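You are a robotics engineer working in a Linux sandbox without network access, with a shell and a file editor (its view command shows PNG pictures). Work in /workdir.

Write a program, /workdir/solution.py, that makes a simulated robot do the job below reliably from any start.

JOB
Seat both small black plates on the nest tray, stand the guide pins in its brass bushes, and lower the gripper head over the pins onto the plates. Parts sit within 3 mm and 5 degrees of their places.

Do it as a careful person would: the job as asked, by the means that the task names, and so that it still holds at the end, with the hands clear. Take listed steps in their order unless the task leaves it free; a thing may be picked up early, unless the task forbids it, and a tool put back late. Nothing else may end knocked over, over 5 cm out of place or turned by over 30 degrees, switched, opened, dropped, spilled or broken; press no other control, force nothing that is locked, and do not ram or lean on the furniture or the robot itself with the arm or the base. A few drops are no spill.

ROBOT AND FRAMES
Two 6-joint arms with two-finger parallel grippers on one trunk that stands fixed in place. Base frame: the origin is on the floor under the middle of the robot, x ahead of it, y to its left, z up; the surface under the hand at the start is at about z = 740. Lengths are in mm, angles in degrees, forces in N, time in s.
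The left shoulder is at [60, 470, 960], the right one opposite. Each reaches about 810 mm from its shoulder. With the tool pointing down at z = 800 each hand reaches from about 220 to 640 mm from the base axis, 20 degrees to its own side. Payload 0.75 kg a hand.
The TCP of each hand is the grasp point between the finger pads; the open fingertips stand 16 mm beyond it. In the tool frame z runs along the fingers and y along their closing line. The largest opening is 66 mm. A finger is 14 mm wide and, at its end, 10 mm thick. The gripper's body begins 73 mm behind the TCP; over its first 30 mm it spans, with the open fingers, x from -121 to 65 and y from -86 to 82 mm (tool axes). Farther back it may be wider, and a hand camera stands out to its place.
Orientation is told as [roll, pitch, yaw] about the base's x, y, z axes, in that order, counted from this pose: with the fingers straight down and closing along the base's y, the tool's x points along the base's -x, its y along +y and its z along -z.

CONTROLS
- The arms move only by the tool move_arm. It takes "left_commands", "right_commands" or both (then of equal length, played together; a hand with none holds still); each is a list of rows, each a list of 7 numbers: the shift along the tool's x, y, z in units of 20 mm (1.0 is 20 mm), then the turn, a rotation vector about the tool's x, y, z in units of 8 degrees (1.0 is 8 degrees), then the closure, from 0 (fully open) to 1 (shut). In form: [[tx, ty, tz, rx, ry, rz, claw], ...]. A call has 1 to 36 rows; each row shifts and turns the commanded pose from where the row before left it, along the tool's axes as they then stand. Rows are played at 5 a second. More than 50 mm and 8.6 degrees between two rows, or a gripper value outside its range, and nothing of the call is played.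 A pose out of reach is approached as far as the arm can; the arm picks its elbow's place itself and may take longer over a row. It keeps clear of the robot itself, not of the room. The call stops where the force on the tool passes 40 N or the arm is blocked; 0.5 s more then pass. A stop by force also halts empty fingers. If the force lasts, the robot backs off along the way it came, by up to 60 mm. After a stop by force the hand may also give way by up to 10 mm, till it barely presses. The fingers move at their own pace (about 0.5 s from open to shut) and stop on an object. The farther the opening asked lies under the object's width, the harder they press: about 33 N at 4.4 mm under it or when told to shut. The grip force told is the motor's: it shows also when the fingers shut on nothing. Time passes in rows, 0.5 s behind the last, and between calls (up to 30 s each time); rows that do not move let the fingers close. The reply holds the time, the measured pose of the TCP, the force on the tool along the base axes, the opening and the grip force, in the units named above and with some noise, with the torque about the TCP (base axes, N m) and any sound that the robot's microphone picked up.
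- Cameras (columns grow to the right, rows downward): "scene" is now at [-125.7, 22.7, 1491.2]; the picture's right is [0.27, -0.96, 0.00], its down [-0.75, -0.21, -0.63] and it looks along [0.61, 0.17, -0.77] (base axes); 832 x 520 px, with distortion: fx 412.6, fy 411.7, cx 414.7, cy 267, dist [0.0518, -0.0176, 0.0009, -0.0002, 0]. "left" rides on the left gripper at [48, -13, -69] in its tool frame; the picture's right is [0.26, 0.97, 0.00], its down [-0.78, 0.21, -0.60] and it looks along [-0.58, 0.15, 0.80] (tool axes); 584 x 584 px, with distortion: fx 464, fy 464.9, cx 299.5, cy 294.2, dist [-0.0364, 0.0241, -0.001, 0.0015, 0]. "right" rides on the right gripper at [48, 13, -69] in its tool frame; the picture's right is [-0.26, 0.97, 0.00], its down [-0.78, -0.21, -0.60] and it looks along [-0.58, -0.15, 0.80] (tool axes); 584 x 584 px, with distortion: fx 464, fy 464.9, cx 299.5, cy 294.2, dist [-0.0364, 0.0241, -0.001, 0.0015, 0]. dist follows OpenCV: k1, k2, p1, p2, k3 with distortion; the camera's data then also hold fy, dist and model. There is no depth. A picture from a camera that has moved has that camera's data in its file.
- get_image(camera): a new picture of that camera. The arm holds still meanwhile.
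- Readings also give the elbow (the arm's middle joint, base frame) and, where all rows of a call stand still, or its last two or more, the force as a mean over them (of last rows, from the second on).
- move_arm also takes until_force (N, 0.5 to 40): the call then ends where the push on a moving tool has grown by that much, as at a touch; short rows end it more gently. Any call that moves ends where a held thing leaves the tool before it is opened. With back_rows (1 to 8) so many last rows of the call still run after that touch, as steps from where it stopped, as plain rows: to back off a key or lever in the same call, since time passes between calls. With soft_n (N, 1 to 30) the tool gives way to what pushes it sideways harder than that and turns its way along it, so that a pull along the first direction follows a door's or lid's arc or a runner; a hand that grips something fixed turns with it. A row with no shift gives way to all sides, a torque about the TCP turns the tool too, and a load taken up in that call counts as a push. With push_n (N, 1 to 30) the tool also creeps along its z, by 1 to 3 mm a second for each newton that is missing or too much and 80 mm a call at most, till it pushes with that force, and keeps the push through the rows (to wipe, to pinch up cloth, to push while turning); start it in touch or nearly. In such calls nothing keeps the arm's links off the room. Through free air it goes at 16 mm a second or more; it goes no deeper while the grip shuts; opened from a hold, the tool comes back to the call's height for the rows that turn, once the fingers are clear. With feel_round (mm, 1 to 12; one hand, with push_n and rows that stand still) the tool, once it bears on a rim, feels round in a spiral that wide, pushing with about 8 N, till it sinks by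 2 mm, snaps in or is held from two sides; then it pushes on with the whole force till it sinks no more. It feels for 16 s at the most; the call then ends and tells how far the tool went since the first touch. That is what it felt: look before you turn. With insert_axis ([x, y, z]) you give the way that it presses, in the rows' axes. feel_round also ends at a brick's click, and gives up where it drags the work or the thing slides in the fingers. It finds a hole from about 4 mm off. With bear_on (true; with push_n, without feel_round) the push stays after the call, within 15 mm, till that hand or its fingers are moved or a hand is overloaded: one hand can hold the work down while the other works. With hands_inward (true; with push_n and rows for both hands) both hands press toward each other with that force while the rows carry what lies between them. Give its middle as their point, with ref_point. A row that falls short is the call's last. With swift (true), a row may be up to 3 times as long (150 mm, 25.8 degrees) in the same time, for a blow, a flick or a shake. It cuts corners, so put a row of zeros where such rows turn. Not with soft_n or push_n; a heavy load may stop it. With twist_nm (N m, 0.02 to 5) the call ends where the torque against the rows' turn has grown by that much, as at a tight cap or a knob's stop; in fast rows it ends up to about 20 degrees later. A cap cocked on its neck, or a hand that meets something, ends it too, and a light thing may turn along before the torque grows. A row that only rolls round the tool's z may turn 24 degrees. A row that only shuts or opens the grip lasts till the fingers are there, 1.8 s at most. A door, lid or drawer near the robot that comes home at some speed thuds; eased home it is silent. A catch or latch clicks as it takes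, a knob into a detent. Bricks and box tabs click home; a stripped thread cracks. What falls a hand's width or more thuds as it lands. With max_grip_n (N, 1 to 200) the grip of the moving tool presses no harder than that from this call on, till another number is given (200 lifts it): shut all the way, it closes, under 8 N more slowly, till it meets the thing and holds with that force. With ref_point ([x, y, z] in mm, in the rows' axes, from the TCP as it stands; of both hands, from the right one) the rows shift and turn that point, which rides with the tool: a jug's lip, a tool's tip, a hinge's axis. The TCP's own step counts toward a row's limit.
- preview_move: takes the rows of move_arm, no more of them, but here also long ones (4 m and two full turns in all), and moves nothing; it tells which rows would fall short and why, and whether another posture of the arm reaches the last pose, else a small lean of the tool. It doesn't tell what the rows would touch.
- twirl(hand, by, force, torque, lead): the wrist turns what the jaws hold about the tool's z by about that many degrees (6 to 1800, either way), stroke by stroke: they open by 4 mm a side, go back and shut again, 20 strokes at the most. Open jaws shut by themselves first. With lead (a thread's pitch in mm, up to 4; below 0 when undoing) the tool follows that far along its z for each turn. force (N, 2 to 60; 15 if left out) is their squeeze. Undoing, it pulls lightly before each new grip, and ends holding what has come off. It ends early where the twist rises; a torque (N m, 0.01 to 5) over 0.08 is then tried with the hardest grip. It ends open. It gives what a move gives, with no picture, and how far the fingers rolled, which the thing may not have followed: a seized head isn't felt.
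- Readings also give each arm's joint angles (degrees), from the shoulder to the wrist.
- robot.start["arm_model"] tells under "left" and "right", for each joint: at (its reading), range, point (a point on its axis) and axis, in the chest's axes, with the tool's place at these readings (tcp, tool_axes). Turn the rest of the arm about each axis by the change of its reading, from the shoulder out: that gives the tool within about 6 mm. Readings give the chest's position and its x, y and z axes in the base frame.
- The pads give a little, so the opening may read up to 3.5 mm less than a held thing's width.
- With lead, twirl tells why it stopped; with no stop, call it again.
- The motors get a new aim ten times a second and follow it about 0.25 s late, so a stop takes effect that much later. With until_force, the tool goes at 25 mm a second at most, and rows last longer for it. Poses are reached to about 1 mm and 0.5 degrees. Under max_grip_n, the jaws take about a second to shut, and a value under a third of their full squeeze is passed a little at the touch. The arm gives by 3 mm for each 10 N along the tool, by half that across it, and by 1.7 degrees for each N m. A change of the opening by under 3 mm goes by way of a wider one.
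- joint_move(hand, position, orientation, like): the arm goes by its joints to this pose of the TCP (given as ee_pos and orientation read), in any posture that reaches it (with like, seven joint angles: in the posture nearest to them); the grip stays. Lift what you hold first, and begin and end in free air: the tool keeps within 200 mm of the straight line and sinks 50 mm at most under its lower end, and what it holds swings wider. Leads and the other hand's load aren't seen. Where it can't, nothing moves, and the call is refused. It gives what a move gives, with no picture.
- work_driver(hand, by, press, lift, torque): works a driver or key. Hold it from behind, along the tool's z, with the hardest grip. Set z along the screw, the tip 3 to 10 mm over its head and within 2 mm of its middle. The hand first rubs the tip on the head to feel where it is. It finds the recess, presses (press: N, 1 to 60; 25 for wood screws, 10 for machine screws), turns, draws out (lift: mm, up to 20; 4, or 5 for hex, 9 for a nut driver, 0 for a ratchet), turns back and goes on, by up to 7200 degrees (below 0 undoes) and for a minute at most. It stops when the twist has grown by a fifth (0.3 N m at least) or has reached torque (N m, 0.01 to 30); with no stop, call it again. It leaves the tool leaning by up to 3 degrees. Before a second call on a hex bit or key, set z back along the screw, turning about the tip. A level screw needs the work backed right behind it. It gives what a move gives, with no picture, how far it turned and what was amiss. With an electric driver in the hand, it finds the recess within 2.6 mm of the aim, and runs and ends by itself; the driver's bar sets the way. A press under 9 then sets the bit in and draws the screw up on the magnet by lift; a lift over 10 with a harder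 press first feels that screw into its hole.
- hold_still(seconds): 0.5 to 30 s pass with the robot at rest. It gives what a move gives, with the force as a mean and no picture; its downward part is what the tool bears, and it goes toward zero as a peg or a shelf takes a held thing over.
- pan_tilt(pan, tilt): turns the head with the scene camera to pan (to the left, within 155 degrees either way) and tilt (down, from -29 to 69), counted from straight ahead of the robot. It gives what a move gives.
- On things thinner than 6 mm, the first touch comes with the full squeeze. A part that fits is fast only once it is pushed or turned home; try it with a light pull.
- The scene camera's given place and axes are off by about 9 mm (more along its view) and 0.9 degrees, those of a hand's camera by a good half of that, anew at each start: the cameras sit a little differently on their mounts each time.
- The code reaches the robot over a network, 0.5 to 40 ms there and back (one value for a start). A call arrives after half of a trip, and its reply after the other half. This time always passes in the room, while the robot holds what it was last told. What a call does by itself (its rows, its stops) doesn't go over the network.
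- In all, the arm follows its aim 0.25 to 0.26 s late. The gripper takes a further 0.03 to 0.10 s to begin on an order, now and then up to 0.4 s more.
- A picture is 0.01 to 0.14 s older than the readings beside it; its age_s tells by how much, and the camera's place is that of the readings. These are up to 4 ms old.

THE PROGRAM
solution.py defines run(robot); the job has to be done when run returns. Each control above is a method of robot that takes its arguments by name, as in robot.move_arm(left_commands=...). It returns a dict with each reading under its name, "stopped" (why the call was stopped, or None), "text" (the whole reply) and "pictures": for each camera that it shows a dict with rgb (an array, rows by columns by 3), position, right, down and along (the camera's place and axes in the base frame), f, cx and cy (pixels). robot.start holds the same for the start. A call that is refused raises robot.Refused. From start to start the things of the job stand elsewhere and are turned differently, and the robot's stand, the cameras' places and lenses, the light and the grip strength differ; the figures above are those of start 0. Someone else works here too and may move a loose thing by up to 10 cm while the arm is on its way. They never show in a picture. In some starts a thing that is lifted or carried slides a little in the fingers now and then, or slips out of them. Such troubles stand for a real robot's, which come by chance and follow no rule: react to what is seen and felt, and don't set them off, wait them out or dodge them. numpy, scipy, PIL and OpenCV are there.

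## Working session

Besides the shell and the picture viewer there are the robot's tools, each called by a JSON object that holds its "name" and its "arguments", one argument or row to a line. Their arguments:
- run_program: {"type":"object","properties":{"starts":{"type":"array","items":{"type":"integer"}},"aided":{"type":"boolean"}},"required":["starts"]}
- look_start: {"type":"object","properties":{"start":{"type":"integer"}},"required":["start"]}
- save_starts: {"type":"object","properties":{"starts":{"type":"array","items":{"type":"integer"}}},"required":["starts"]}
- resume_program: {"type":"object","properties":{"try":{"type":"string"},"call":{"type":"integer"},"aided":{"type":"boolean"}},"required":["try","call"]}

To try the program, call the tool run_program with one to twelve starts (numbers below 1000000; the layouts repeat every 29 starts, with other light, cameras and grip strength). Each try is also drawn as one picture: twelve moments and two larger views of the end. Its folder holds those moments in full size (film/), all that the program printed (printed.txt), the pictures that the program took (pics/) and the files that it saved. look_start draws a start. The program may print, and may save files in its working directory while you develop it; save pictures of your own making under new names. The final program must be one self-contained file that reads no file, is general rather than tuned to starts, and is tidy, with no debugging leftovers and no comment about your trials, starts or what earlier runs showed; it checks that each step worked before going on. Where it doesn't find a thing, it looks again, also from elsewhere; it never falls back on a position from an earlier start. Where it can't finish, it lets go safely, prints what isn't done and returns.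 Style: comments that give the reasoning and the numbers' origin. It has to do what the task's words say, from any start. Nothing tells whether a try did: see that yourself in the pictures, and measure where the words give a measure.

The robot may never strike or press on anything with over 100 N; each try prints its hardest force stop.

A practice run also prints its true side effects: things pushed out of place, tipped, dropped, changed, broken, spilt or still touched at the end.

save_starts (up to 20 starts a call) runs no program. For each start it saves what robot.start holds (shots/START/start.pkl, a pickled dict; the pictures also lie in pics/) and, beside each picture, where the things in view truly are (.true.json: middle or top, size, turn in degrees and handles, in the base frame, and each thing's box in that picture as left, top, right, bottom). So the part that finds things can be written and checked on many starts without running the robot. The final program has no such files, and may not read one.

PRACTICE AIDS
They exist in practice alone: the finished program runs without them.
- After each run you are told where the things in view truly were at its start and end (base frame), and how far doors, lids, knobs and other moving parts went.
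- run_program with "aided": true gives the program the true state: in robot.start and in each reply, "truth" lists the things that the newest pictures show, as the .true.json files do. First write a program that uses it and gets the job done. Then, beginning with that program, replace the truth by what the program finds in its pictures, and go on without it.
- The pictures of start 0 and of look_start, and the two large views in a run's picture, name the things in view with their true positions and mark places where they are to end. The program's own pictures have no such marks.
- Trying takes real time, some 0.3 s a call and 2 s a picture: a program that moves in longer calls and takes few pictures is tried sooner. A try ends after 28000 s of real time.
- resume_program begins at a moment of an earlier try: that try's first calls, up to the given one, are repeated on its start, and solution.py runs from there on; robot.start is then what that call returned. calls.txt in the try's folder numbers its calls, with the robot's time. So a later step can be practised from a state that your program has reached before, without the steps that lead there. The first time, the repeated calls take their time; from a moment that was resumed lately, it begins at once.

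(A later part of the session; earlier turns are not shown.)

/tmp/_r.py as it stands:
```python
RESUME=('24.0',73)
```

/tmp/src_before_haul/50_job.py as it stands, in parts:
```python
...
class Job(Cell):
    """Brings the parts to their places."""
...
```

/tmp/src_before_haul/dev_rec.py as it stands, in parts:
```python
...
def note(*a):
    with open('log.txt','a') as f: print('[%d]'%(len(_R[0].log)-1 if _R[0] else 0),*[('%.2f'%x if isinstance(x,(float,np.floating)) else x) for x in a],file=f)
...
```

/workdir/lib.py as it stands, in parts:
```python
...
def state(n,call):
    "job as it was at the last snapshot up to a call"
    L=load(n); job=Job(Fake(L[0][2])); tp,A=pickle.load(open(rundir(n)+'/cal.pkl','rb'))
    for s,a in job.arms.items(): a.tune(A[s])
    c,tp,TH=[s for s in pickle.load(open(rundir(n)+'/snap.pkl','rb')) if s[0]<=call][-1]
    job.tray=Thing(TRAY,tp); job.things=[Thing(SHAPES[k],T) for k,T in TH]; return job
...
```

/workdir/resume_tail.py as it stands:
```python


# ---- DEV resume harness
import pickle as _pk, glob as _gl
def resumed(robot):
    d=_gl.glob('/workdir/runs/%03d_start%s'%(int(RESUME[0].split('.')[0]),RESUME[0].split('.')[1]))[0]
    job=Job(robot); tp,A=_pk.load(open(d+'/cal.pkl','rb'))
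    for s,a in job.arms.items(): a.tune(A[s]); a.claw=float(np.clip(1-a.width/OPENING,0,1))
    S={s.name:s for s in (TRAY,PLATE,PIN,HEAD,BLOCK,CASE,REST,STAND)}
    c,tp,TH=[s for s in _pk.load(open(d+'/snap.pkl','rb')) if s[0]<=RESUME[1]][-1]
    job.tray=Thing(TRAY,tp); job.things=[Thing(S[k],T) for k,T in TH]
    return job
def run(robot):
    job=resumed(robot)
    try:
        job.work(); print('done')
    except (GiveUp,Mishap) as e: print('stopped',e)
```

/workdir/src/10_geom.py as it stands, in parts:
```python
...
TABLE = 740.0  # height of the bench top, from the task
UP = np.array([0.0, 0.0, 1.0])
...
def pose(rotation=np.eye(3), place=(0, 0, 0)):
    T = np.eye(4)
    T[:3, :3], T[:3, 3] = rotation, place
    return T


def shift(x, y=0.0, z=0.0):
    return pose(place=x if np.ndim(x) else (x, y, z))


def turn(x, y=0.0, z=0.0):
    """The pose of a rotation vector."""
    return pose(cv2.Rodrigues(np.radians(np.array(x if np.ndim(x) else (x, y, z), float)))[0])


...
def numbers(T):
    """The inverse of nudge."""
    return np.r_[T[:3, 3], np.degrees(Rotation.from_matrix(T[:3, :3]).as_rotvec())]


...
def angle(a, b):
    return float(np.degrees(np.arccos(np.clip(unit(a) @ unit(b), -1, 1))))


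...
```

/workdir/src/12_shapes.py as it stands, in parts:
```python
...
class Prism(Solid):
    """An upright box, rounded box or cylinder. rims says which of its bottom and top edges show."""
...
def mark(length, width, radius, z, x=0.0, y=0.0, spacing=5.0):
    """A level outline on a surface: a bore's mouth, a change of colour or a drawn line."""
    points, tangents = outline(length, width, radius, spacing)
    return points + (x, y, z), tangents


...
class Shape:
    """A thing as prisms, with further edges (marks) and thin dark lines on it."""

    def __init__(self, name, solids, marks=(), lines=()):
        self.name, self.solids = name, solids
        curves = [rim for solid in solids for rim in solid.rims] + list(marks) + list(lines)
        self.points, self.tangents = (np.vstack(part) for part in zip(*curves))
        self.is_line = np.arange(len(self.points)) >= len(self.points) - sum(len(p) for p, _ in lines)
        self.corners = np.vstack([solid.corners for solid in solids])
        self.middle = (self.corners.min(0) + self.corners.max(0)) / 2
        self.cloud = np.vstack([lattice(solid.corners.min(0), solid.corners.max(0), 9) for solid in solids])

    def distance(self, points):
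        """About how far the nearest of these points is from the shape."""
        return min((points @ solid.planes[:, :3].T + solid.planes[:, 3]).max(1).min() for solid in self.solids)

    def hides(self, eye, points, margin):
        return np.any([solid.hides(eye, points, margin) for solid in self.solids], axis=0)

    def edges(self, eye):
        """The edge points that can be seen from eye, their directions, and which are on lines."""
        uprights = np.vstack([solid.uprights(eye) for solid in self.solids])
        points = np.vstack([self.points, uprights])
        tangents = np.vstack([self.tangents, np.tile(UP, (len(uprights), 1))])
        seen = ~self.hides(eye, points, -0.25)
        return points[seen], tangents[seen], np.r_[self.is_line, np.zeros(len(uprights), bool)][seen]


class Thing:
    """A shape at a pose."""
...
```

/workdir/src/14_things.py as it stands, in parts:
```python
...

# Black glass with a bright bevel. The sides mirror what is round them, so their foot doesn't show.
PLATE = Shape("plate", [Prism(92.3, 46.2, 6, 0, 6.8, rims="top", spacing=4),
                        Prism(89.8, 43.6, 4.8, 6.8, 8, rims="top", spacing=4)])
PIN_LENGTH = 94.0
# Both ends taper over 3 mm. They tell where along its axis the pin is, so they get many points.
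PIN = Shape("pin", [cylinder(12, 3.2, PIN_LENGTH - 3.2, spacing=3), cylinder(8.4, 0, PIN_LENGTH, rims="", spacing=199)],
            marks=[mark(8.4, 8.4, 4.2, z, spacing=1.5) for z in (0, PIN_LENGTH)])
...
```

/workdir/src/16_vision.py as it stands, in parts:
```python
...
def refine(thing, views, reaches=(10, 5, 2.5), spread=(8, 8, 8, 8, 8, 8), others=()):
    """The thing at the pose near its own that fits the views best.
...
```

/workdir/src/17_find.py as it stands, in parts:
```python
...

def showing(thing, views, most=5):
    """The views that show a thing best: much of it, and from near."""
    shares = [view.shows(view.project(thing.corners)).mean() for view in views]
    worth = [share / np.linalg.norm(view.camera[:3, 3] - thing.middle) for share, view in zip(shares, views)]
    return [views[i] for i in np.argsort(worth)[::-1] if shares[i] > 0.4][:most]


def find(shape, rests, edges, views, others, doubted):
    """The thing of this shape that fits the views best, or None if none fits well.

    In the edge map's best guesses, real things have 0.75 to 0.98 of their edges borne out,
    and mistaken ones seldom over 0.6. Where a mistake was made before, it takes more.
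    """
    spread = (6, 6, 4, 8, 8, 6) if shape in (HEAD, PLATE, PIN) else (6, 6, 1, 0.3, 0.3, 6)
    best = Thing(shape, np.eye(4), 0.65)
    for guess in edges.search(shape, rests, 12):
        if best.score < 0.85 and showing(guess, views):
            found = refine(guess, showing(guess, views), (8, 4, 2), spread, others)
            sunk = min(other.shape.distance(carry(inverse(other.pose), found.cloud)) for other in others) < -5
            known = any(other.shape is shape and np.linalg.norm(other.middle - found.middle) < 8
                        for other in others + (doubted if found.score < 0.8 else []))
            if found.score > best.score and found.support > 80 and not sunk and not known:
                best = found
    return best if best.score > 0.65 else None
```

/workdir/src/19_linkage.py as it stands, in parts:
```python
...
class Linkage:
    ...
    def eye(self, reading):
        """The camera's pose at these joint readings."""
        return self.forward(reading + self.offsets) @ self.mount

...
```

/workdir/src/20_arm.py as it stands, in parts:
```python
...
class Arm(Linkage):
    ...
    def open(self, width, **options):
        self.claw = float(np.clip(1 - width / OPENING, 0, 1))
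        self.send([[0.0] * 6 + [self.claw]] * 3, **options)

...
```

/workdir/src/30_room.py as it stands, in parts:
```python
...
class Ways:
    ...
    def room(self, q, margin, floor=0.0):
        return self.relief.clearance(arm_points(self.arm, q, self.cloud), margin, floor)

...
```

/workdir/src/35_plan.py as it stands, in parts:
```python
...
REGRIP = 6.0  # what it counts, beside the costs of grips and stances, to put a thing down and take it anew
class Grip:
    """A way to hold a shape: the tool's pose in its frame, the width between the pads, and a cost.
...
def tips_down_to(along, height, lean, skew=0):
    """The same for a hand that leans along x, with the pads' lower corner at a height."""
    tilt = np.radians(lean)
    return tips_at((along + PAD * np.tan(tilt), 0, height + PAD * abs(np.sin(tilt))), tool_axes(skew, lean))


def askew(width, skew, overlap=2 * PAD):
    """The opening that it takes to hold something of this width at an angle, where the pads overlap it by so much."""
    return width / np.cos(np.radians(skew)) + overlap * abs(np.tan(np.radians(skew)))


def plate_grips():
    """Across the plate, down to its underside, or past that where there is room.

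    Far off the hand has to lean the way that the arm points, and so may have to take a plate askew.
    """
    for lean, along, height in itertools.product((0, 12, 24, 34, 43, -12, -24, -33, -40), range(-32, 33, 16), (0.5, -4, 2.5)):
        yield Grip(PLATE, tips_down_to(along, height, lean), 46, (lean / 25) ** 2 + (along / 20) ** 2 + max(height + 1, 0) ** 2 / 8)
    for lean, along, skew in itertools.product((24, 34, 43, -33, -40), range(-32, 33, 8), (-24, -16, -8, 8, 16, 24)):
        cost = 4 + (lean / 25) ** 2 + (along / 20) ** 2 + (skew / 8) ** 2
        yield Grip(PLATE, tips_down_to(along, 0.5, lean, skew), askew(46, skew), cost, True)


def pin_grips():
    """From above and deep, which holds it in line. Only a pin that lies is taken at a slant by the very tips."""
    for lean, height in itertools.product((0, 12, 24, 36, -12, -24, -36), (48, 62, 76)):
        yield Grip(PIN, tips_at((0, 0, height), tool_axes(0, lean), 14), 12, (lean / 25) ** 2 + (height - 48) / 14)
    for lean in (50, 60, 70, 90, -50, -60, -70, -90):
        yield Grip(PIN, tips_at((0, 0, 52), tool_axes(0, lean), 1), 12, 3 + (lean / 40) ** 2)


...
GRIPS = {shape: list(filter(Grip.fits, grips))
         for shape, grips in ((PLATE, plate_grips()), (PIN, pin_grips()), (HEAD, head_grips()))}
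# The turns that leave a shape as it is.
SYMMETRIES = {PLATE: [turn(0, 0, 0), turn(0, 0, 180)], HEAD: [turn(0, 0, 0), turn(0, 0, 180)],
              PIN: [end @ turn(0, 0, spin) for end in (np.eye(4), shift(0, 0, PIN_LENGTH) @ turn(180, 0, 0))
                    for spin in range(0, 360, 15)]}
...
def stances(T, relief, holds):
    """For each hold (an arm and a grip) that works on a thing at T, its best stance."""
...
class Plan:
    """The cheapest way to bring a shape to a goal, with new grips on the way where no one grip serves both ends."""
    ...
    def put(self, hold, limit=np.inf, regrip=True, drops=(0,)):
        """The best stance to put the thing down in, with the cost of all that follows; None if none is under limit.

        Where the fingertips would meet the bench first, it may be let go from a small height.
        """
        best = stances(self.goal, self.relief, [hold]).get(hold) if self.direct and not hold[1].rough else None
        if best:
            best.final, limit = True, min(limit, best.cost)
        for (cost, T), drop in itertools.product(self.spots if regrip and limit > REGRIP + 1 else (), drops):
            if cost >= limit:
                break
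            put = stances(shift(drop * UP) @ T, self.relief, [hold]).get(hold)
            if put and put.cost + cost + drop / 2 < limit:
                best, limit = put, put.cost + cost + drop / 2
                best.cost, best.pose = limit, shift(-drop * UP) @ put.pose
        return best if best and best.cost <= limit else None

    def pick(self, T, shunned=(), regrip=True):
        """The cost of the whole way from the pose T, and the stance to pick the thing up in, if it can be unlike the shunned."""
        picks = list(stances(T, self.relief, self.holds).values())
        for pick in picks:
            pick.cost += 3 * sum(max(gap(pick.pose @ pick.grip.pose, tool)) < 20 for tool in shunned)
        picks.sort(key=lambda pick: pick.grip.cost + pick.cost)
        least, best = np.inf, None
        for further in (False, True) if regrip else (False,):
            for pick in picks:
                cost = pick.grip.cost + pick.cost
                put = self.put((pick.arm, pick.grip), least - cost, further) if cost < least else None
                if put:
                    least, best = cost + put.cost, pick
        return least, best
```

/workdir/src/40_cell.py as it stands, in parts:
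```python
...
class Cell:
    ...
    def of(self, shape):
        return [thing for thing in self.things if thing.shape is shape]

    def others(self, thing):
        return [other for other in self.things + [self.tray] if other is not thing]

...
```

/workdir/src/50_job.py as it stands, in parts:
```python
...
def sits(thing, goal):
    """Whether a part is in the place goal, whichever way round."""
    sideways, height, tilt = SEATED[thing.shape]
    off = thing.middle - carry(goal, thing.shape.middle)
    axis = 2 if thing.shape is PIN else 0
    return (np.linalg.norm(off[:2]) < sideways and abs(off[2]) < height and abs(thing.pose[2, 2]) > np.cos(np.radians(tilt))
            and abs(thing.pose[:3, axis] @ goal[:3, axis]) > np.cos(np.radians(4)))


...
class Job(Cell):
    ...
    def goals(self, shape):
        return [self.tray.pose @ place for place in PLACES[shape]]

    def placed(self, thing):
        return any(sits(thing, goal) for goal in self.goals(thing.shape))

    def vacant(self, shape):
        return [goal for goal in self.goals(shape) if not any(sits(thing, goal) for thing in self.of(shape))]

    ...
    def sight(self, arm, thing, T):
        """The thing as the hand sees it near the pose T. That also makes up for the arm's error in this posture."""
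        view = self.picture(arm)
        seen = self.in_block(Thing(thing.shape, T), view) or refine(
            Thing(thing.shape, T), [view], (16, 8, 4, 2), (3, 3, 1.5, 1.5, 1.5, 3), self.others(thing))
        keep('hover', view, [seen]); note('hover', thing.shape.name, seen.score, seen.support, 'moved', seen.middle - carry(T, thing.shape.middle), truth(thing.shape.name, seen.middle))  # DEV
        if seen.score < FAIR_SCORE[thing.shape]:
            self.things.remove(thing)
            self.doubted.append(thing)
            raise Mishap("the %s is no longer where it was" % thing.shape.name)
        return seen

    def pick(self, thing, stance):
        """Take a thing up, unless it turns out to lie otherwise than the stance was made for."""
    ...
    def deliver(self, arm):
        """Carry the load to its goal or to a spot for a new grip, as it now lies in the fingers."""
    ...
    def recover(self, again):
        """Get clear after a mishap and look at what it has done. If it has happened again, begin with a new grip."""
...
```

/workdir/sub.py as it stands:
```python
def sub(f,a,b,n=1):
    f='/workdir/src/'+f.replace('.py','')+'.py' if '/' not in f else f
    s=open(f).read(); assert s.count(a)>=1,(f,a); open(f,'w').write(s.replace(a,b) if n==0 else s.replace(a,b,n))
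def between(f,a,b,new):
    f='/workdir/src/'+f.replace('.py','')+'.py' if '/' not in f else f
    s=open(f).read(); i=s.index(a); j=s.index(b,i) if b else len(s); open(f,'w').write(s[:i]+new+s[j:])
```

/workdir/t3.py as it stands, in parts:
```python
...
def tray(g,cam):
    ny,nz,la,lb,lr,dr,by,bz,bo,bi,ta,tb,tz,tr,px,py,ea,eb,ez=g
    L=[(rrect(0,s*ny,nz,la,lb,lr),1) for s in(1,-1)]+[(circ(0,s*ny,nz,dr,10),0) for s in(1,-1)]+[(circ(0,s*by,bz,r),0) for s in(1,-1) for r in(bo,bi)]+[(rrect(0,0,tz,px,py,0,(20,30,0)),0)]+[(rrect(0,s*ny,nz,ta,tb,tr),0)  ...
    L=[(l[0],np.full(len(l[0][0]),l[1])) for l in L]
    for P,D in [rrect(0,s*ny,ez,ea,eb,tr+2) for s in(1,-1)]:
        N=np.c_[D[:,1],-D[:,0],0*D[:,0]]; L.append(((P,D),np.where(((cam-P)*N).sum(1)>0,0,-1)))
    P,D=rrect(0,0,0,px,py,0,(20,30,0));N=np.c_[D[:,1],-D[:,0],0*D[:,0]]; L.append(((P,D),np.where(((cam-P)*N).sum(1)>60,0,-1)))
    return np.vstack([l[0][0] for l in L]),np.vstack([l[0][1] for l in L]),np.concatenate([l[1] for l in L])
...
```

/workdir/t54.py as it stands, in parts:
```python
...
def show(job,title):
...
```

```bash
cd /workdir; cat > /tmp/e.py <<'E'
from sub import *
sub('12_shapes','''    """A thing as prisms, with further edges (marks) and thin dark lines on it."""

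    def __init__(self, name, solids, marks=(), lines=()):
        self.name, self.solids = name, solids
''','''    """A thing as prisms, with further edges (marks) and thin dark lines on it. From below it may look like another."""

    def __init__(self, name, solids, marks=(), lines=(), underside=None):
        self.name, self.solids, self.underside = name, solids, underside
''')
sub('12_shapes','''        uprights = np.vstack([solid.uprights(eye) for solid in self.solids])
''','''        if self.underside and eye[2] < 0:
            return self.underside.edges(eye)
        uprights = np.vstack([solid.uprights(eye) for solid in self.solids])
''')
between('14_things','# Black glass','PIN_LENGTH = ','''# Black glass with a bright bevel, and hollow within a flat rim below. The sides mirror what is round them,
# so their far edge doesn't show.
PLATE = Shape(
    "plate", [Prism(92.3, 46.2, 6, 0, 6.8, rims="top", spacing=4), Prism(89.8, 43.6, 4.8, 6.8, 8, rims="top", spacing=4)],
    underside=Shape("plate", [Prism(92.3, 46.2, 6, 0, 6.8, rims="bottom", spacing=4)], [mark(87.3, 41.2, 3.5, 0, spacing=4)]))
FLIP = shift(0, 0, 8) @ turn(180, 0, 0)  # turns a plate over in its own place
''')
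sub('17_find','''def showing(thing''','''def either_way_up(thing, views, reaches, spread, others):
    """Like refine. A plate has one outline from both sides, so if it fits poorly it is tried the other way up."""
    fits = [refine(thing, views, reaches, spread, others)]
    if thing.shape is PLATE and fits[0].score < 0.86:
        fits.append(refine(Thing(PLATE, thing.pose @ FLIP), views, reaches, spread, others))
    return max(fits, key=lambda found: found.score + 0.03 * (found.pose[2, 2] > 0))


def showing(thing''')
sub('17_find','found = refine(guess, showing(guess, views), (8, 4, 2), spread, others)','found = either_way_up(guess, showing(guess, views), (8, 4, 2), spread, others)')
sub('50_job','''or refine(
            Thing(thing.shape, T), [view]''','''or either_way_up(
            Thing(thing.shape, T), [view]''')
sub('50_job','''    axis = 2 if thing.shape is PIN else 0
    return (np.linalg.norm(off[:2]) < sideways and abs(off[2]) < height and abs(thing.pose[2, 2]) > np.cos(np.radians(tilt))
''','''    axis, upright = (2, abs(thing.pose[2, 2])) if thing.shape is PIN else (0, thing.pose[2, 2])
    return (np.linalg.norm(off[:2]) < sideways and abs(off[2]) < height and upright > np.cos(np.radians(tilt))
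''')
between('35_plan','def plate_grips','def pin_grips','''def plate_grips():
    """Across the plate, down to its underside, or past that where there is room.

    Far off the hand has to lean the way that the arm points, and so may have to take a plate askew.
    A plate that is propped up by one side is taken with both fingertips down at the lower one.
    """
    for lean, along, height in itertools.product((0, 12, 24, 34, 43, -12, -24, -33, -40), range(-32, 33, 16), (0.5, -4, 2.5)):
        yield Grip(PLATE, tips_down_to(along, height, lean), 46, (lean / 25) ** 2 + (along / 20) ** 2 + max(height + 1, 0) ** 2 / 8)
    for lean, along, skew in itertools.product((24, 34, 43, -33, -40), range(-32, 33, 8), (-24, -16, -8, 8, 16, 24)):
        cost = 4 + (lean / 25) ** 2 + (along / 20) ** 2 + (skew / 8) ** 2
        yield Grip(PLATE, tips_down_to(along, 0.5, lean, skew), askew(46, skew), cost, True)
    for lean, along, skew, roll in itertools.product((0, 24, 34, 43, -33), (-28, 0, 28), (-20, 0, 20), (-30, -20, -10, 10, 20, 30)):
        T = shift(0, 0, 4) @ turn(roll, 0, 0) @ tips_down_to(along, -3 - 23 * abs(np.sin(np.radians(roll))), lean, skew)
        yield Grip(PLATE, T, askew(46, skew), 8 + (lean / 25) ** 2 + (along / 20) ** 2 + (skew / 8) ** 2 + (roll / 10) ** 2, True)


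''')
sub('35_plan','''# The turns that leave''','''GRIPS[PLATE] += [Grip(PLATE, FLIP @ grip.pose, grip.width, grip.cost, True) for grip in GRIPS[PLATE]]
# No hand can turn a plate over by itself. It is stood on its end, 15 degrees past upright, and topples the rest of the way.
TOPPLING = shift(-46, 0, 0) @ turn(0, -75, 0) @ shift(46, 0, 0)
# The turns that leave''')
sub('35_plan','''        for (cost, T), drop in itertools.product(self.spots if regrip and limit > REGRIP + 1 else (), drops):
''','''        spots = self.spots if regrip and limit > REGRIP + 1 else []
        if self.shape is PLATE and hold[1].pose[2, 2] > 0:  # it is held upside down
            spots = [(cost, T @ same @ TOPPLING) for cost, T in spots if T[2, 3] < TABLE + 1 for same in SYMMETRIES[PLATE]]
        for (cost, T), drop in itertools.product(spots, drops):
''')
between('35_plan','''    def pick(self, T''','''        picks = list(''','''    def pick(self, T, shunned=(), regrip=True):
        """The cost of the whole way from the pose T, and the stance to pick the thing up in, if it can be unlike the shunned.

        Where no whole way is in sight, any stance will do: the thing can then be set down in the open.
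        """
''')
sub('35_plan','''        least, best = np.inf, None
        for further''','''        least, best = np.inf, picks[0] if picks else None
        for further''')
E
PYTHONPATH=. python /tmp/e.py; cat > t69.py <<'E'
import time; t0=time.time()
from lib import *
print('import',time.time()-t0,{s.name:len(g) for s,g in GRIPS.items()})
def desc(p): 
    if not p: return None
    T=p.pose@p.grip.pose; return (p.arm.side,'grip cost %.1f'%p.grip.cost,'stance %.1f'%p.cost,'tilt %.0f'%angle(T[:3,2],-UP),'roll %.0f'%np.degrees(np.arcsin(T[2,1])),p.opening,T[:3,3].round())
for n,c,fix in (('27.24',175,None),('27.23',195,1)):
    job=state(n,c); loose=[t for t in job.of(PLATE) if not job.placed(t)]
    for t in loose:
        if fix: t.pose=t.pose@FLIP
        t0=time.time(); plan=Plan(PLATE,job.vacant(PLATE)[0],job.arms.values(),job.others(t),job.tray); cost,p=plan.pick(t.pose); print(n,t.middle,numbers(t.pose)[3:],cost,desc(p),'%.1fs'%(time.time()-t0))
        if p: print('   put',desc(plan.put((p.arm,p.grip))))
E
python t69.py
```

```text
import 4.6373536586761475 {'plate': 1182, 'pin': 29, 'head': 331}
27.24 [541.25  16.73 752.97] [ 16.37  22.15 105.37] 24.28753070450251 ('left', 'grip cost 12.7', 'stance 2.1', 'tilt 35', 'roll 14', np.float64(55.0), array([534.,  48., 763.])) 3.4s
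   put ('left', 'grip cost 12.7', 'stance 9.5', 'tilt 34', 'roll -10', np.float64(62.0), array([475., -33., 771.]))
27.23 [419.57 211.55 755.81] [111.02 126.71 -14.93] 9.707892938693993 ('left', 'grip cost 2.4', 'stance 0.0', 'tilt 18', 'roll -0', 62, array([422., 195., 770.])) 9.5s
   put ('left', 'grip cost 2.4', 'stance 7.3', 'tilt 72', 'roll 0', 62, array([446., 331., 802.]))
```

```bash
cd /workdir; cat rs.sh; cat src/dev_resume.py 2>/dev/null; cat build.sh lg.sh; ./lg.sh 27.23 . | sed -n '58,76p' | cut -c1-150;  ./lg.sh 27.24 'MISHAP|STOPPED' | cut -c1-150
```

```text
#!/bin/bash
# rs.sh run.start call [extra.py] : build solution that resumes from a snapshot
echo "RESUME=('$1',$2)" > /tmp/_r.py; shift; shift
./build.sh /tmp/_r.py resume_tail.py "$@"
#!/bin/bash
# build.sh [extra files]  -> solution.py with dev tail
cat src/[0-9]*.py "$@" src/dev_rec.py > solution.py
#!/bin/bash
# lg.sh run.start [pattern to keep]
d=$(printf "runs/%03d_start%s" ${1%.*} ${1#*.})
if [ -n "$2" ]; then grep -E "$2" $d/log.txt | cut -c1-${W:-170}; else grep -v "check\|home?\|found\|STOPPED\|tray" $d/log.txt | cut -c1-${W:-170}; fi
[145] hover plate 0.94 104 moved [-0.5 -0.6 -3. ] ([557.0, 87.0, 744.0], -132.0, 0)
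[149] down [ 1.6  0.2  2.2  0.4 -0.2 -0. ] [ 1.5 -1.2 -0.6]
[151] hover plate 0.96 113 moved [ 0.2 -0.4  0.8] ([557.0, 87.0, 744.0], -132.0, 0)
[152] shut 45.30 [ 1.3 -0.4  2.5] [ 5.3 -3.3  0. ]
[156] held 0.90 0.90 107 w 45.30 [-0.8  0.2  0.5  0.1  0.1  0.3] [562.8  93.9 788.6] ([557.0, 87.0, 789.0], -132.0, 0)
[156] PUT True 0.86 59.30 [-0.5 32.  32. ]
[157] STOPPED row 17 (left hand): the held thing left the tool; the commanded 
[157] MISHAP the left arm was stopped on its way: stopped in row 17 (left hand): the held thing left the tool; the commanded pose is now the measured 
[171]   check head 0.80 0.81 303 [ 0.6  0.2 -0.9 -0.8 -0.1  0.3]
[171]   check case 0.91 0.92 85 [ 0.2  0.6 -1.8 -0.   0.2  0.1]
[171]   check pin block 0.86 0.87 146 [ 1.1  0.7 -1.7  0.9 -1.3 -0.6]
[171]   check rest 0.79 0.80 536 [ 0.   0.5 -1.2  0.8 -0.5  0.2]
[171]   check stand 0.90 0.89 319 [ 0.2  0.2 -2.3 -0.2  0.1  0.2]
[171]   check pin 0.56 0.64 251 [-0.8 -1.4  1.  -0.2  0.9  0. ]
[171]   check pin 0.52 0.61 46 [ 3.8  0.3  0.7 -1.2 -1.2  0. ]
[171]   check plate 0.93 0.91 331 [ 0.1 -0.3 -0.2 -0.3  1.  -0.1]
[171]   home? plate 0.60 341 [316.7 274.9 772.2]
[171]   found plate 0.81 [447.7 -86.8 763. ] [-2.1  2.1 88.1] ([418.0, 207.0, 756.0], 7.0, 165)
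[171] PLAN plate 0 8.22 ('right', 46, 3, 62)
[88] STOPPED row 10 (right hand): the held thing left the tool; the commanded
[88] MISHAP the right arm was stopped on its way: stopped in row 10 (right hand): the held thing left the tool; the commanded pose is now the measured
[126] STOPPED row 4 (left hand): the force on the tool changed by as much as w
[127] STOPPED row 3 (left hand): the force on the tool changed by as much as w
[128] STOPPED row 3 (left hand): it sank and bears again, or is held from two 
[147] STOPPED row 7 (left hand): the held thing left the tool; the commanded p
[149] MISHAP the plate slipped out of the fingers
[172] MISHAP no hand can bring the plate to its place
[193] MISHAP no hand can bring the plate to its place
```

```bash
cd /workdir; cat resume_tail.py; ./rs.sh 27.23 157; ls runs/027_start23; head -3 runs/027_start23/calls.txt; sed -n '156,160p' runs/027_start23/calls.txt | cut -c1-120
```

```text
# ---- DEV resume harness
import pickle as _pk, glob as _gl
def resumed(robot):
    d=_gl.glob('/workdir/runs/%03d_start%s'%(int(RESUME[0].split('.')[0]),RESUME[0].split('.')[1]))[0]
    job=Job(robot); tp,A=_pk.load(open(d+'/cal.pkl','rb'))
    for s,a in job.arms.items(): a.tune(A[s]); a.claw=float(np.clip(1-a.width/OPENING,0,1))
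    S={s.name:s for s in (TRAY,PLATE,PIN,HEAD,BLOCK,CASE,REST,STAND)}
    c,tp,TH=[s for s in _pk.load(open(d+'/snap.pkl','rb')) if s[0]<=RESUME[1]][-1]
    job.tray=Thing(TRAY,tp); job.things=[Thing(S[k],T) for k,T in TH]
    return job
def run(robot):
    job=resumed(robot)
    try:
        job.work(); print('done')
    except (GiveUp,Mishap) as e: print('stopped',e)
cal.pkl
calls.txt
ev.pkl
film
film.png
log.txt
pics
printed.txt
rec.pkl
snap.pkl
solution.py
1 2.6 s move_arm
2 6.5 s move_arm
3 7.8 s pan_tilt
156 325.8 s get_image
157 330.2 s move_arm
158 331.3 s hold_still
159 332.3 s hold_still
160 333.6 s move_arm
```

{"name": "resume_program", "arguments": {
  "try": "runs/027_start23",
  "call": 158,
  "aided": true
}}

```text
start 23: the program ran to its end; ended at 866 s after 314 calls; force stops 0; side effects: none; picture: runs/031_start23/film.png
truly, at the start (base frame, mm): small black plate middle [584.0, 103.0, 744.0], turned -159.0 degrees; guide pin middle [315.0, 71.0, 792.0], turned -98.0 degrees; small black plate middle [310.0, -35.0, 752.0], turned -58.0 degrees; guide pin middle [365.0, 64.0, 792.0], turned -98.0 degrees; gripper head middle [520.0, -10.0, 785.0], turned -175.0 degrees; nest tray middle [315.0, 240.0, 757.0], turned -90.0 degrees; ribbed rest middle [455.0, 115.0, 748.0], turned -90.0 degrees; parking stand middle [555.0, 245.0, 761.0], turned -90.0 degrees; red plug middle [392.0, 452.0, 746.0], turned -90.0 degrees; blue plug middle [324.0, 452.0, 746.0], turned -90.0 degrees; pin block middle [340.0, 68.0, 752.0], turned -98.0 degrees; yellow plug middle [256.0, 452.0, 746.0], turned -90.0 degrees; case middle [317.0, -108.0, 748.0], turned -98.0 degrees; blue plug middle [358.0, 542.0, 746.0], turned -90.0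 degrees; case middle [440.0, -105.0, 748.0], turned -92.0 degrees; red plug middle [426.0, 542.0, 746.0], turned -90.0 degrees
truly, at the end (base frame, mm): small black plate middle [315.0, 272.0, 772.0], turned 90.0 degrees; guide pin middle [315.0, 156.0, 801.0], turned 80.0 degrees; small black plate middle [315.0, 208.0, 772.0], turned -90.0 degrees; guide pin middle [315.0, 324.0, 801.0], turned 90.0 degrees; gripper head middle [315.0, 240.0, 821.0], turned 90.0 degrees; nest tray middle [315.0, 240.0, 757.0], turned -90.0 degrees; brown mailer right front ear middle [280.0, -514.0, 741.0], turned to -0.0 degrees (shut 90.0, open 0.0); brown mailer right outer wall middle [353.0, -527.0, 741.0], turned to -0.0 degrees (shut 90.0, open 0.0); brown mailer right wall top middle [353.0, -560.0, 741.0], turned to -0.0 degrees (shut 90.0, open 0.0); brown mailer right inner wall middle [353.0, -591.0, 741.0], turned to -0.0 degrees (shut 90.0, open 0.0); brown mailer front wall middle [279.0, -415.0, 741.0], turned to 0.0 degrees (shut 90.0, open 0.0); brown mailer right back ear middle [426.0, -514.0, 741.0], turned to 0.0 degrees (shut 90.0, open 0.0); brown mailer middle [353.0, -415.0, 741.0], turned -90.0 degrees; blue plug middle [324.0, 452.0, 746.0], turned -90.0 degrees; red plug middle [392.0, 452.0, 746.0], turned -90.0 degrees; yellow plug middle [256.0, 452.0, 746.0], turned -90.0 degrees
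truly, parts that move: brown mailer right outer wall turns from 90 (shut) to 0 (open) degrees: -0 at the start, -0 to -0 on the way, -0 at the end; brown mailer right wall top turns from 90 (shut) to 0 (open) degrees: -0 at the start, -0 to -0 on the way, -0 at the end; brown mailer right front ear turns from 90 (shut) to 0 (open) degrees: -0 at the start, -0 to -0 on the way, -0 at the end; brown mailer right inner wall turns from 90 (shut) to 0 (open) degrees: -0 at the start, -0 to -0 on the way, -0 at the end; brown mailer right back ear turns from 90 (shut) to 0 (open) degrees: 0 at the start, 0 to 0 on the way, 0 at the end; brown mailer front wall turns from 90 (shut) to 0 (open) degrees: 0 at the start, 0 to 0 on the way, 0 at the end; brown mailer back wall turns from 90 (shut) to 0 (open) degrees: -0 at the start, -0 to -0 on the way, -0 at the end; brown mailer right lid wing turns from 90 (shut) to 0 (open) degrees: 0 at the start, 0 to 0 on the way, 0 at the end
Trouble: the plate is no longer where it was.
Trouble: the left arm was stopped on its way: stopped in row 4 (left hand): the held thing left the tool; the commanded pose is now the measured one.
Trouble: the left arm was stopped on its way: stopped in row 16 (left hand): the held thing left the tool; the commanded pose is now the measured one.
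done
calls 315 pics 54 cpu 86
```

```bash
cd /workdir; W=140 ./lg.sh 31.23 | head -70
```

```text
[0] PLAN plate 0 1.80 ('left', 46, 11, 62)
[6] hover plate 0.05 110 moved [ 0.9 -0.7  0.3] ([584.0, 103.0, 744.0], -159.0, 0)
[6] MISHAP the plate is no longer where it was
[19] PLAN plate 0 1.70 ('left', 46, 23, 62)
[24] hover plate 0.95 112 moved [-0.8 -0.5 -1.9] ([584.0, 103.0, 744.0], -159.0, 0)
[31] down [-0.2  0.2  0.1 -0.1  0.2 -0.1] [ 8.2 -3.8 -2.4]
[33] hover plate 0.96 121 moved [ 0.6  0.7 -0.1] ([584.0, 103.0, 744.0], -159.0, 0)
[34] shut 45.30 [-1.1 -0.2 -0.3] [ 7.8 -4.2  0.5]
[34] moment 0.994
[37] held 0.93 0.93 114 w 45.30 [-0.3  0.2 -0.1 -0.   0.1  0. ] [587.1 109.7 787.1] ([582.0, 102.0, 788.0], -159.0, 0)
[37] PUT True 0.50 59.30 [-0.5 32.  32. ]
[38] MISHAP the left arm was stopped on its way: stopped in row 4 (left hand): the held thing left the tool; the commanded pose is now the m
[51] PLAN plate 0 3.17 ('left', 46, 23, 62)
[56] hover plate 0.94 144 moved [-1.   0.6 -2.7] ([590.0, 94.0, 744.0], -146.0, 0)
[62] down [-0.5 -2.3  0.5 -0.1 -0.1 -0.4] [-8.7  3.9  1.2]
[64] hover plate 0.88 144 moved [ 0.2 -0.2  0.6] ([590.0, 94.0, 744.0], -146.0, 0)
[65] shut 45.10 [-0.6 -2.2 -0.2] [-2.2  1.4  1.8]
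[65] moment 1.028
[68] held 0.87 0.87 135 w 45.10 [-0.5  0.2 -0.2  0.  -0.1  0.4] [595.3 101.6 785.9] ([591.0, 94.0, 787.0], -146.0, 0)
[68] PUT True 0.50 59.10 [-0.5 32.  32. ]
[70] MISHAP the left arm was stopped on its way: stopped in row 16 (left hand): the held thing left the tool; the commanded pose is now the 
[83] PLAN plate 0 1.02 ('left', 46, 27, 62)
[88] hover plate 0.94 114 moved [-0.   0.3 -1.9] ([476.0, 196.0, 754.0], 141.0, 21)
[91] down [-0.3  3.6  2.3  0.1  0.6  0.5] [-0.7  2.2  6. ]
[93] hover plate 0.91 112 moved [-0.4  0.  -0.6] ([476.0, 196.0, 754.0], 141.0, 21)
[94] shut 45.00 [0.2 3.6 2.9] [ 0.  -0.2 -0.5]
[94] moment 0.763
[97] held 0.88 0.88 106 w 45.00 [ 0.2  0.  -1.  -0.4 -0.1 -0.7] [478.9 202.8 795.8] ([475.0, 197.0, 796.0], 142.0, 20)
[97] PUT True 0.50 59.00 [-0.5 32.  32. ]
[101] held 0.93 0.93 108 w 44.90 [ 0.4 -0.   2.4 -0.1 -3.7  0.3] [318.5 275.1 789.9] ([315.0, 272.0, 790.0], 89.0, 4)
[102] near [-0.1 -0.3  6.8  0.1 -0.   0. ] [-3.1  1.4  0.6]
[103]   sink [-0.8 -0.3  4.8 -0.1  0.2  0.1] [-0.1 -1.6 -1.6]
[104]   sink [-0.3  0.2  2.4  0.1  0.3 -0.1] [-3.9  2.3  9.6]
[104] down [-0.3  0.2 -0.6  0.1  0.3 -0.1] [-3.9  2.3  9.6]
[108] after 0.91 105 [-0.3  0.4 -0.4] tilt 0.20 True ([315.0, 272.0, 772.0], 90.0, 0)
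[108] PLAN plate 0 1.28 ('left', 46, 1, 58)
[114] hover plate 0.94 108 moved [ 0.5 -0.3  2.1] ([319.0, 208.0, 774.0], 90.0, 2)
[117] down [-0.9  1.2 -1.7  0.2  0.2 -0.1] [-0.4  1.   1.2]
[119] hover plate 0.89 111 moved [-0.4 -0.3 -0. ] ([319.0, 208.0, 774.0], 90.0, 2)
[120] shut 45.60 [-0.6  1.6 -1.7] [ 0.1 -0.1  5.6]
[120] moment 0.609
[123] held 0.83 0.83 106 w 45.60 [ 0.4  0.  -0.3 -0.3  0.1  0. ] [322.9 211.7 817.5] ([320.0, 208.0, 818.0], 90.0, 2)
[123] PUT True 0.50 59.60 [  0.5 -32.   32. ]
[127] held 0.90 0.90 106 w 45.60 [-0.  -0.1  0.1 -0.3  0.2 -0. ] [320.5 209.3 793.1] ([317.0, 206.0, 793.0], -90.0, 0)
[134] near [-0.   0.7  6.3  0.2  0.3 -0. ] [ 1.3 -0.7 -2. ]
[135]   sink [-0.8  1.9  5.7  0.4  0.2  0.1] [-1.2  0.5  1.3]
[136]   sink [-0.   0.3  3.2  0.2 -0.1  0.1] [ 1.3 -1.9 -3.5]
[136] down [-0.   0.3  0.2  0.2 -0.1  0.1] [ 1.3 -1.9 -3.5]
[140] after 0.86 108 [-0.2  0.1 -0.4] tilt 0.45 True ([315.0, 208.0, 772.0], -90.0, 0)
[140] PLAN pin 0 0.00 ('left', 12, 0, 28)
[145] hover pin 0.91 0 moved [-0.3  0.9 -0.1] ([365.0, 64.0, 792.0], -98.0, 0)
[152] down [ 0.7 -0.5  0.2  0.1 -0.3  0.1] [-1.9  3.2  1.1]
[154] hover pin 0.86 0 moved [-0.2 -0.1  0. ] ([365.0, 64.0, 792.0], -98.0, 0)
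[155] shut 11.30 [ 1.2 -0.9  0.6] [-2.   3.2  1.8]
[155] moment 0.861
[158] held 0.68 0.68 54 w 11.30 [-0.  -0.2 -0.1  0.2 -0.2  0. ] [370.1  68.5 835. ] ([364.0, 64.0, 835.0], -98.0, 0)
[158] PUT True 0.00 29.30 [-1.2 84.  60.5]
[163] held 0.78 0.78 55 w 11.30 [ 0.1 -0.  -0.  -0.3 -0.3 -0. ] [318.  327.  855.6] ([317.0, 324.0, 856.0], 90.0, 1)
[168] near [ 0.6 -0.1 48.1 -0.1  0.2  0. ] [-0.5 -0.5 -3.1]
[169]   sink [-1.2  0.4  0.5  0.1  0.3  0. ] [0.8 0.  0.6]
[169] down [-1.2  0.4 25.5  0.1  0.3  0. ] [0.8 0.  0.6]
[171] near [ 0.2  0.3 25.1  0.1 -0.1 -0.2] [-2.7  2.  -0.3]
[172]   sink [-0.  -0.3  3.7 -0.   0.3 -0.2] [-1.2  1.2  6.4]
[173]   sink [ 0.3 -0.4  3.7 -0.2 -0.  -0.2] [-1.3  1.2  3.1]
[173] down [ 0.3 -0.4  0.7 -0.2 -0.  -0.2] [-1.3  1.2  3.1]
[177] after 0.69 82 [ 1.3  0.5 -0.8] tilt 1.04 True ([315.0, 324.0, 801.0], 90.0, 0)
[177] PLAN pin 0 0.00 ('left', 12, 0, 28)
[181] hover pin 0.83 0 moved [-0.4  0.4  0.2] ([315.0, 71.0, 792.0], -98.0, 0)
[186] down [ 0.  -0.7  0.5 -0.1 -0.2  0.2] [-0.1 -0.7  1.3]
[188] hover pin 0.77 0 moved [ 0.2  0.4 -0.5] ([315.0, 71.0, 792.0], -98.0, 0)
```

View /workdir/runs/031_start23/film.png

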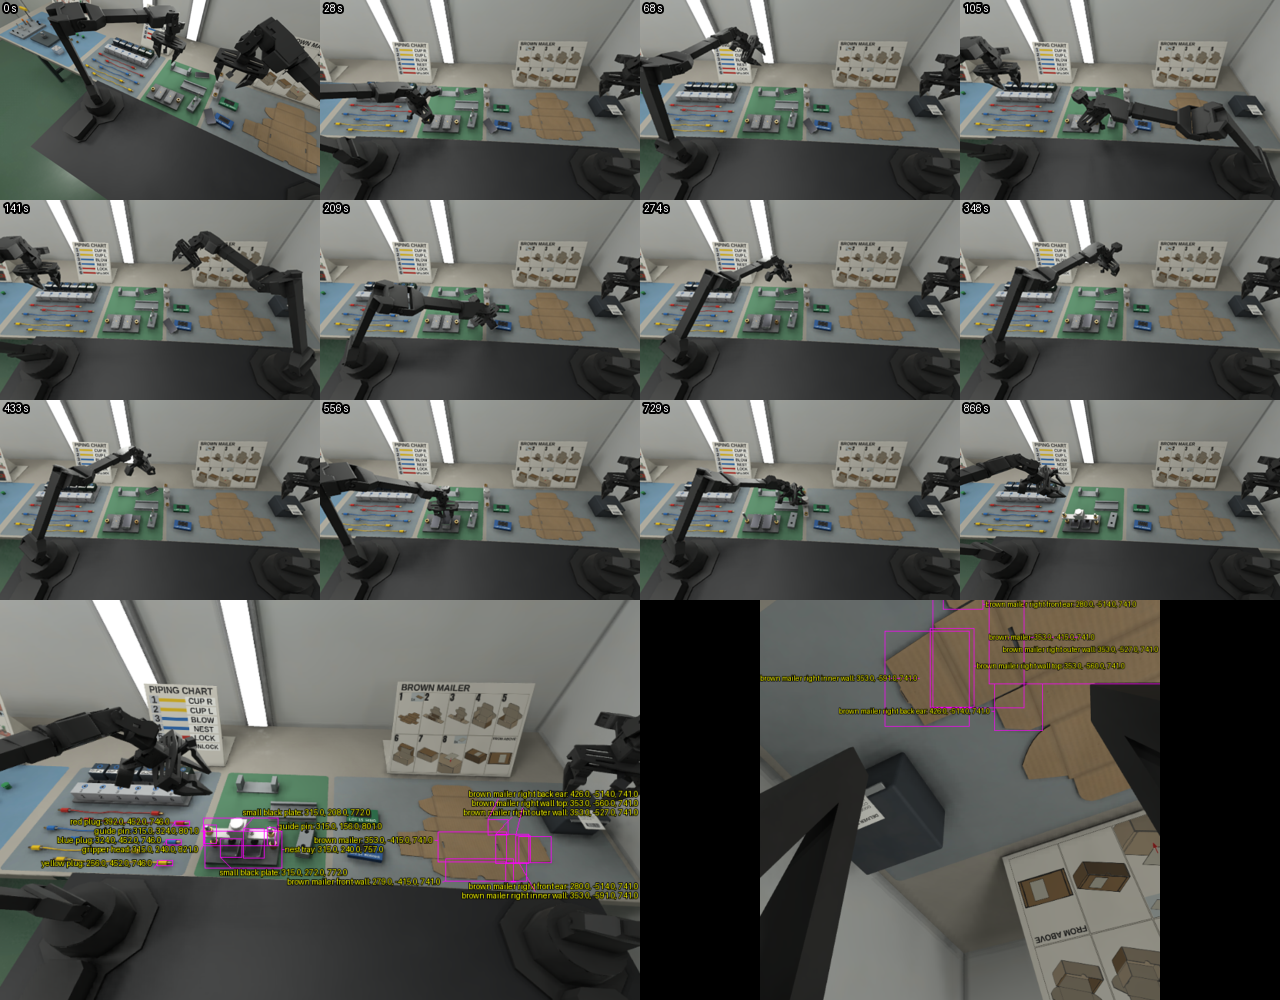

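```bash
cd /workdir; cat > exp_flip.py <<'E'


# ---- DEV: first topple the plates onto their backs, then do the plates only
_put=Plan.put; _work=Job.work; _mode=[0]
def put(self,hold,limit=np.inf,regrip=True,drops=(0,)):
    if not _mode[0]: return _put(self,hold,limit,regrip,drops)
    if not regrip or hold[1].rough or max((TOPPLING@FLIP@s@hold[1].pose)[2,2]*-1 for s in SYMMETRIES[PLATE])<0.3: return None
    S=[T@same@TOPPLING@FLIP for c,T in self.spots if T[2,3]<TABLE+1 for same in SYMMETRIES[PLATE]]
    for i in np.random.default_rng(int(self.tray.pose[0,3]*10)+_mode[0]).permutation(len(S)):
        p=stances(S[i],self.relief,[hold]).get(hold)
        if p: return p if p.cost<limit else None
def work(self):
    for k in (1,2):
        _mode[0]=k
        try:
            thing=[t for t in self.of(PLATE) if t.pose[2,2]>0][-1]
            self.plan=Plan(PLATE,self.goals(PLATE)[0],self.arms.values(),self.others(thing),self.tray)
            cost,pick=self.plan.pick(thing.pose)
            if cost<np.inf:
                self.pick(thing,pick)
                if self.busy.load: self.deliver(self.busy)
        except Mishap as e:
            note('EXP',str(e)); _mode[0]=0; self.recover(True)
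    _mode[0]=0; note('EXP flipped',[round(t.pose[2,2],2) for t in self.of(PLATE)])
    self.undone=lambda:[PLATE] if self.vacant(PLATE) else []
    _work(self)
Plan.put=put; Job.work=work
E
./build.sh exp_flip.py
```

```text
(no output)
```

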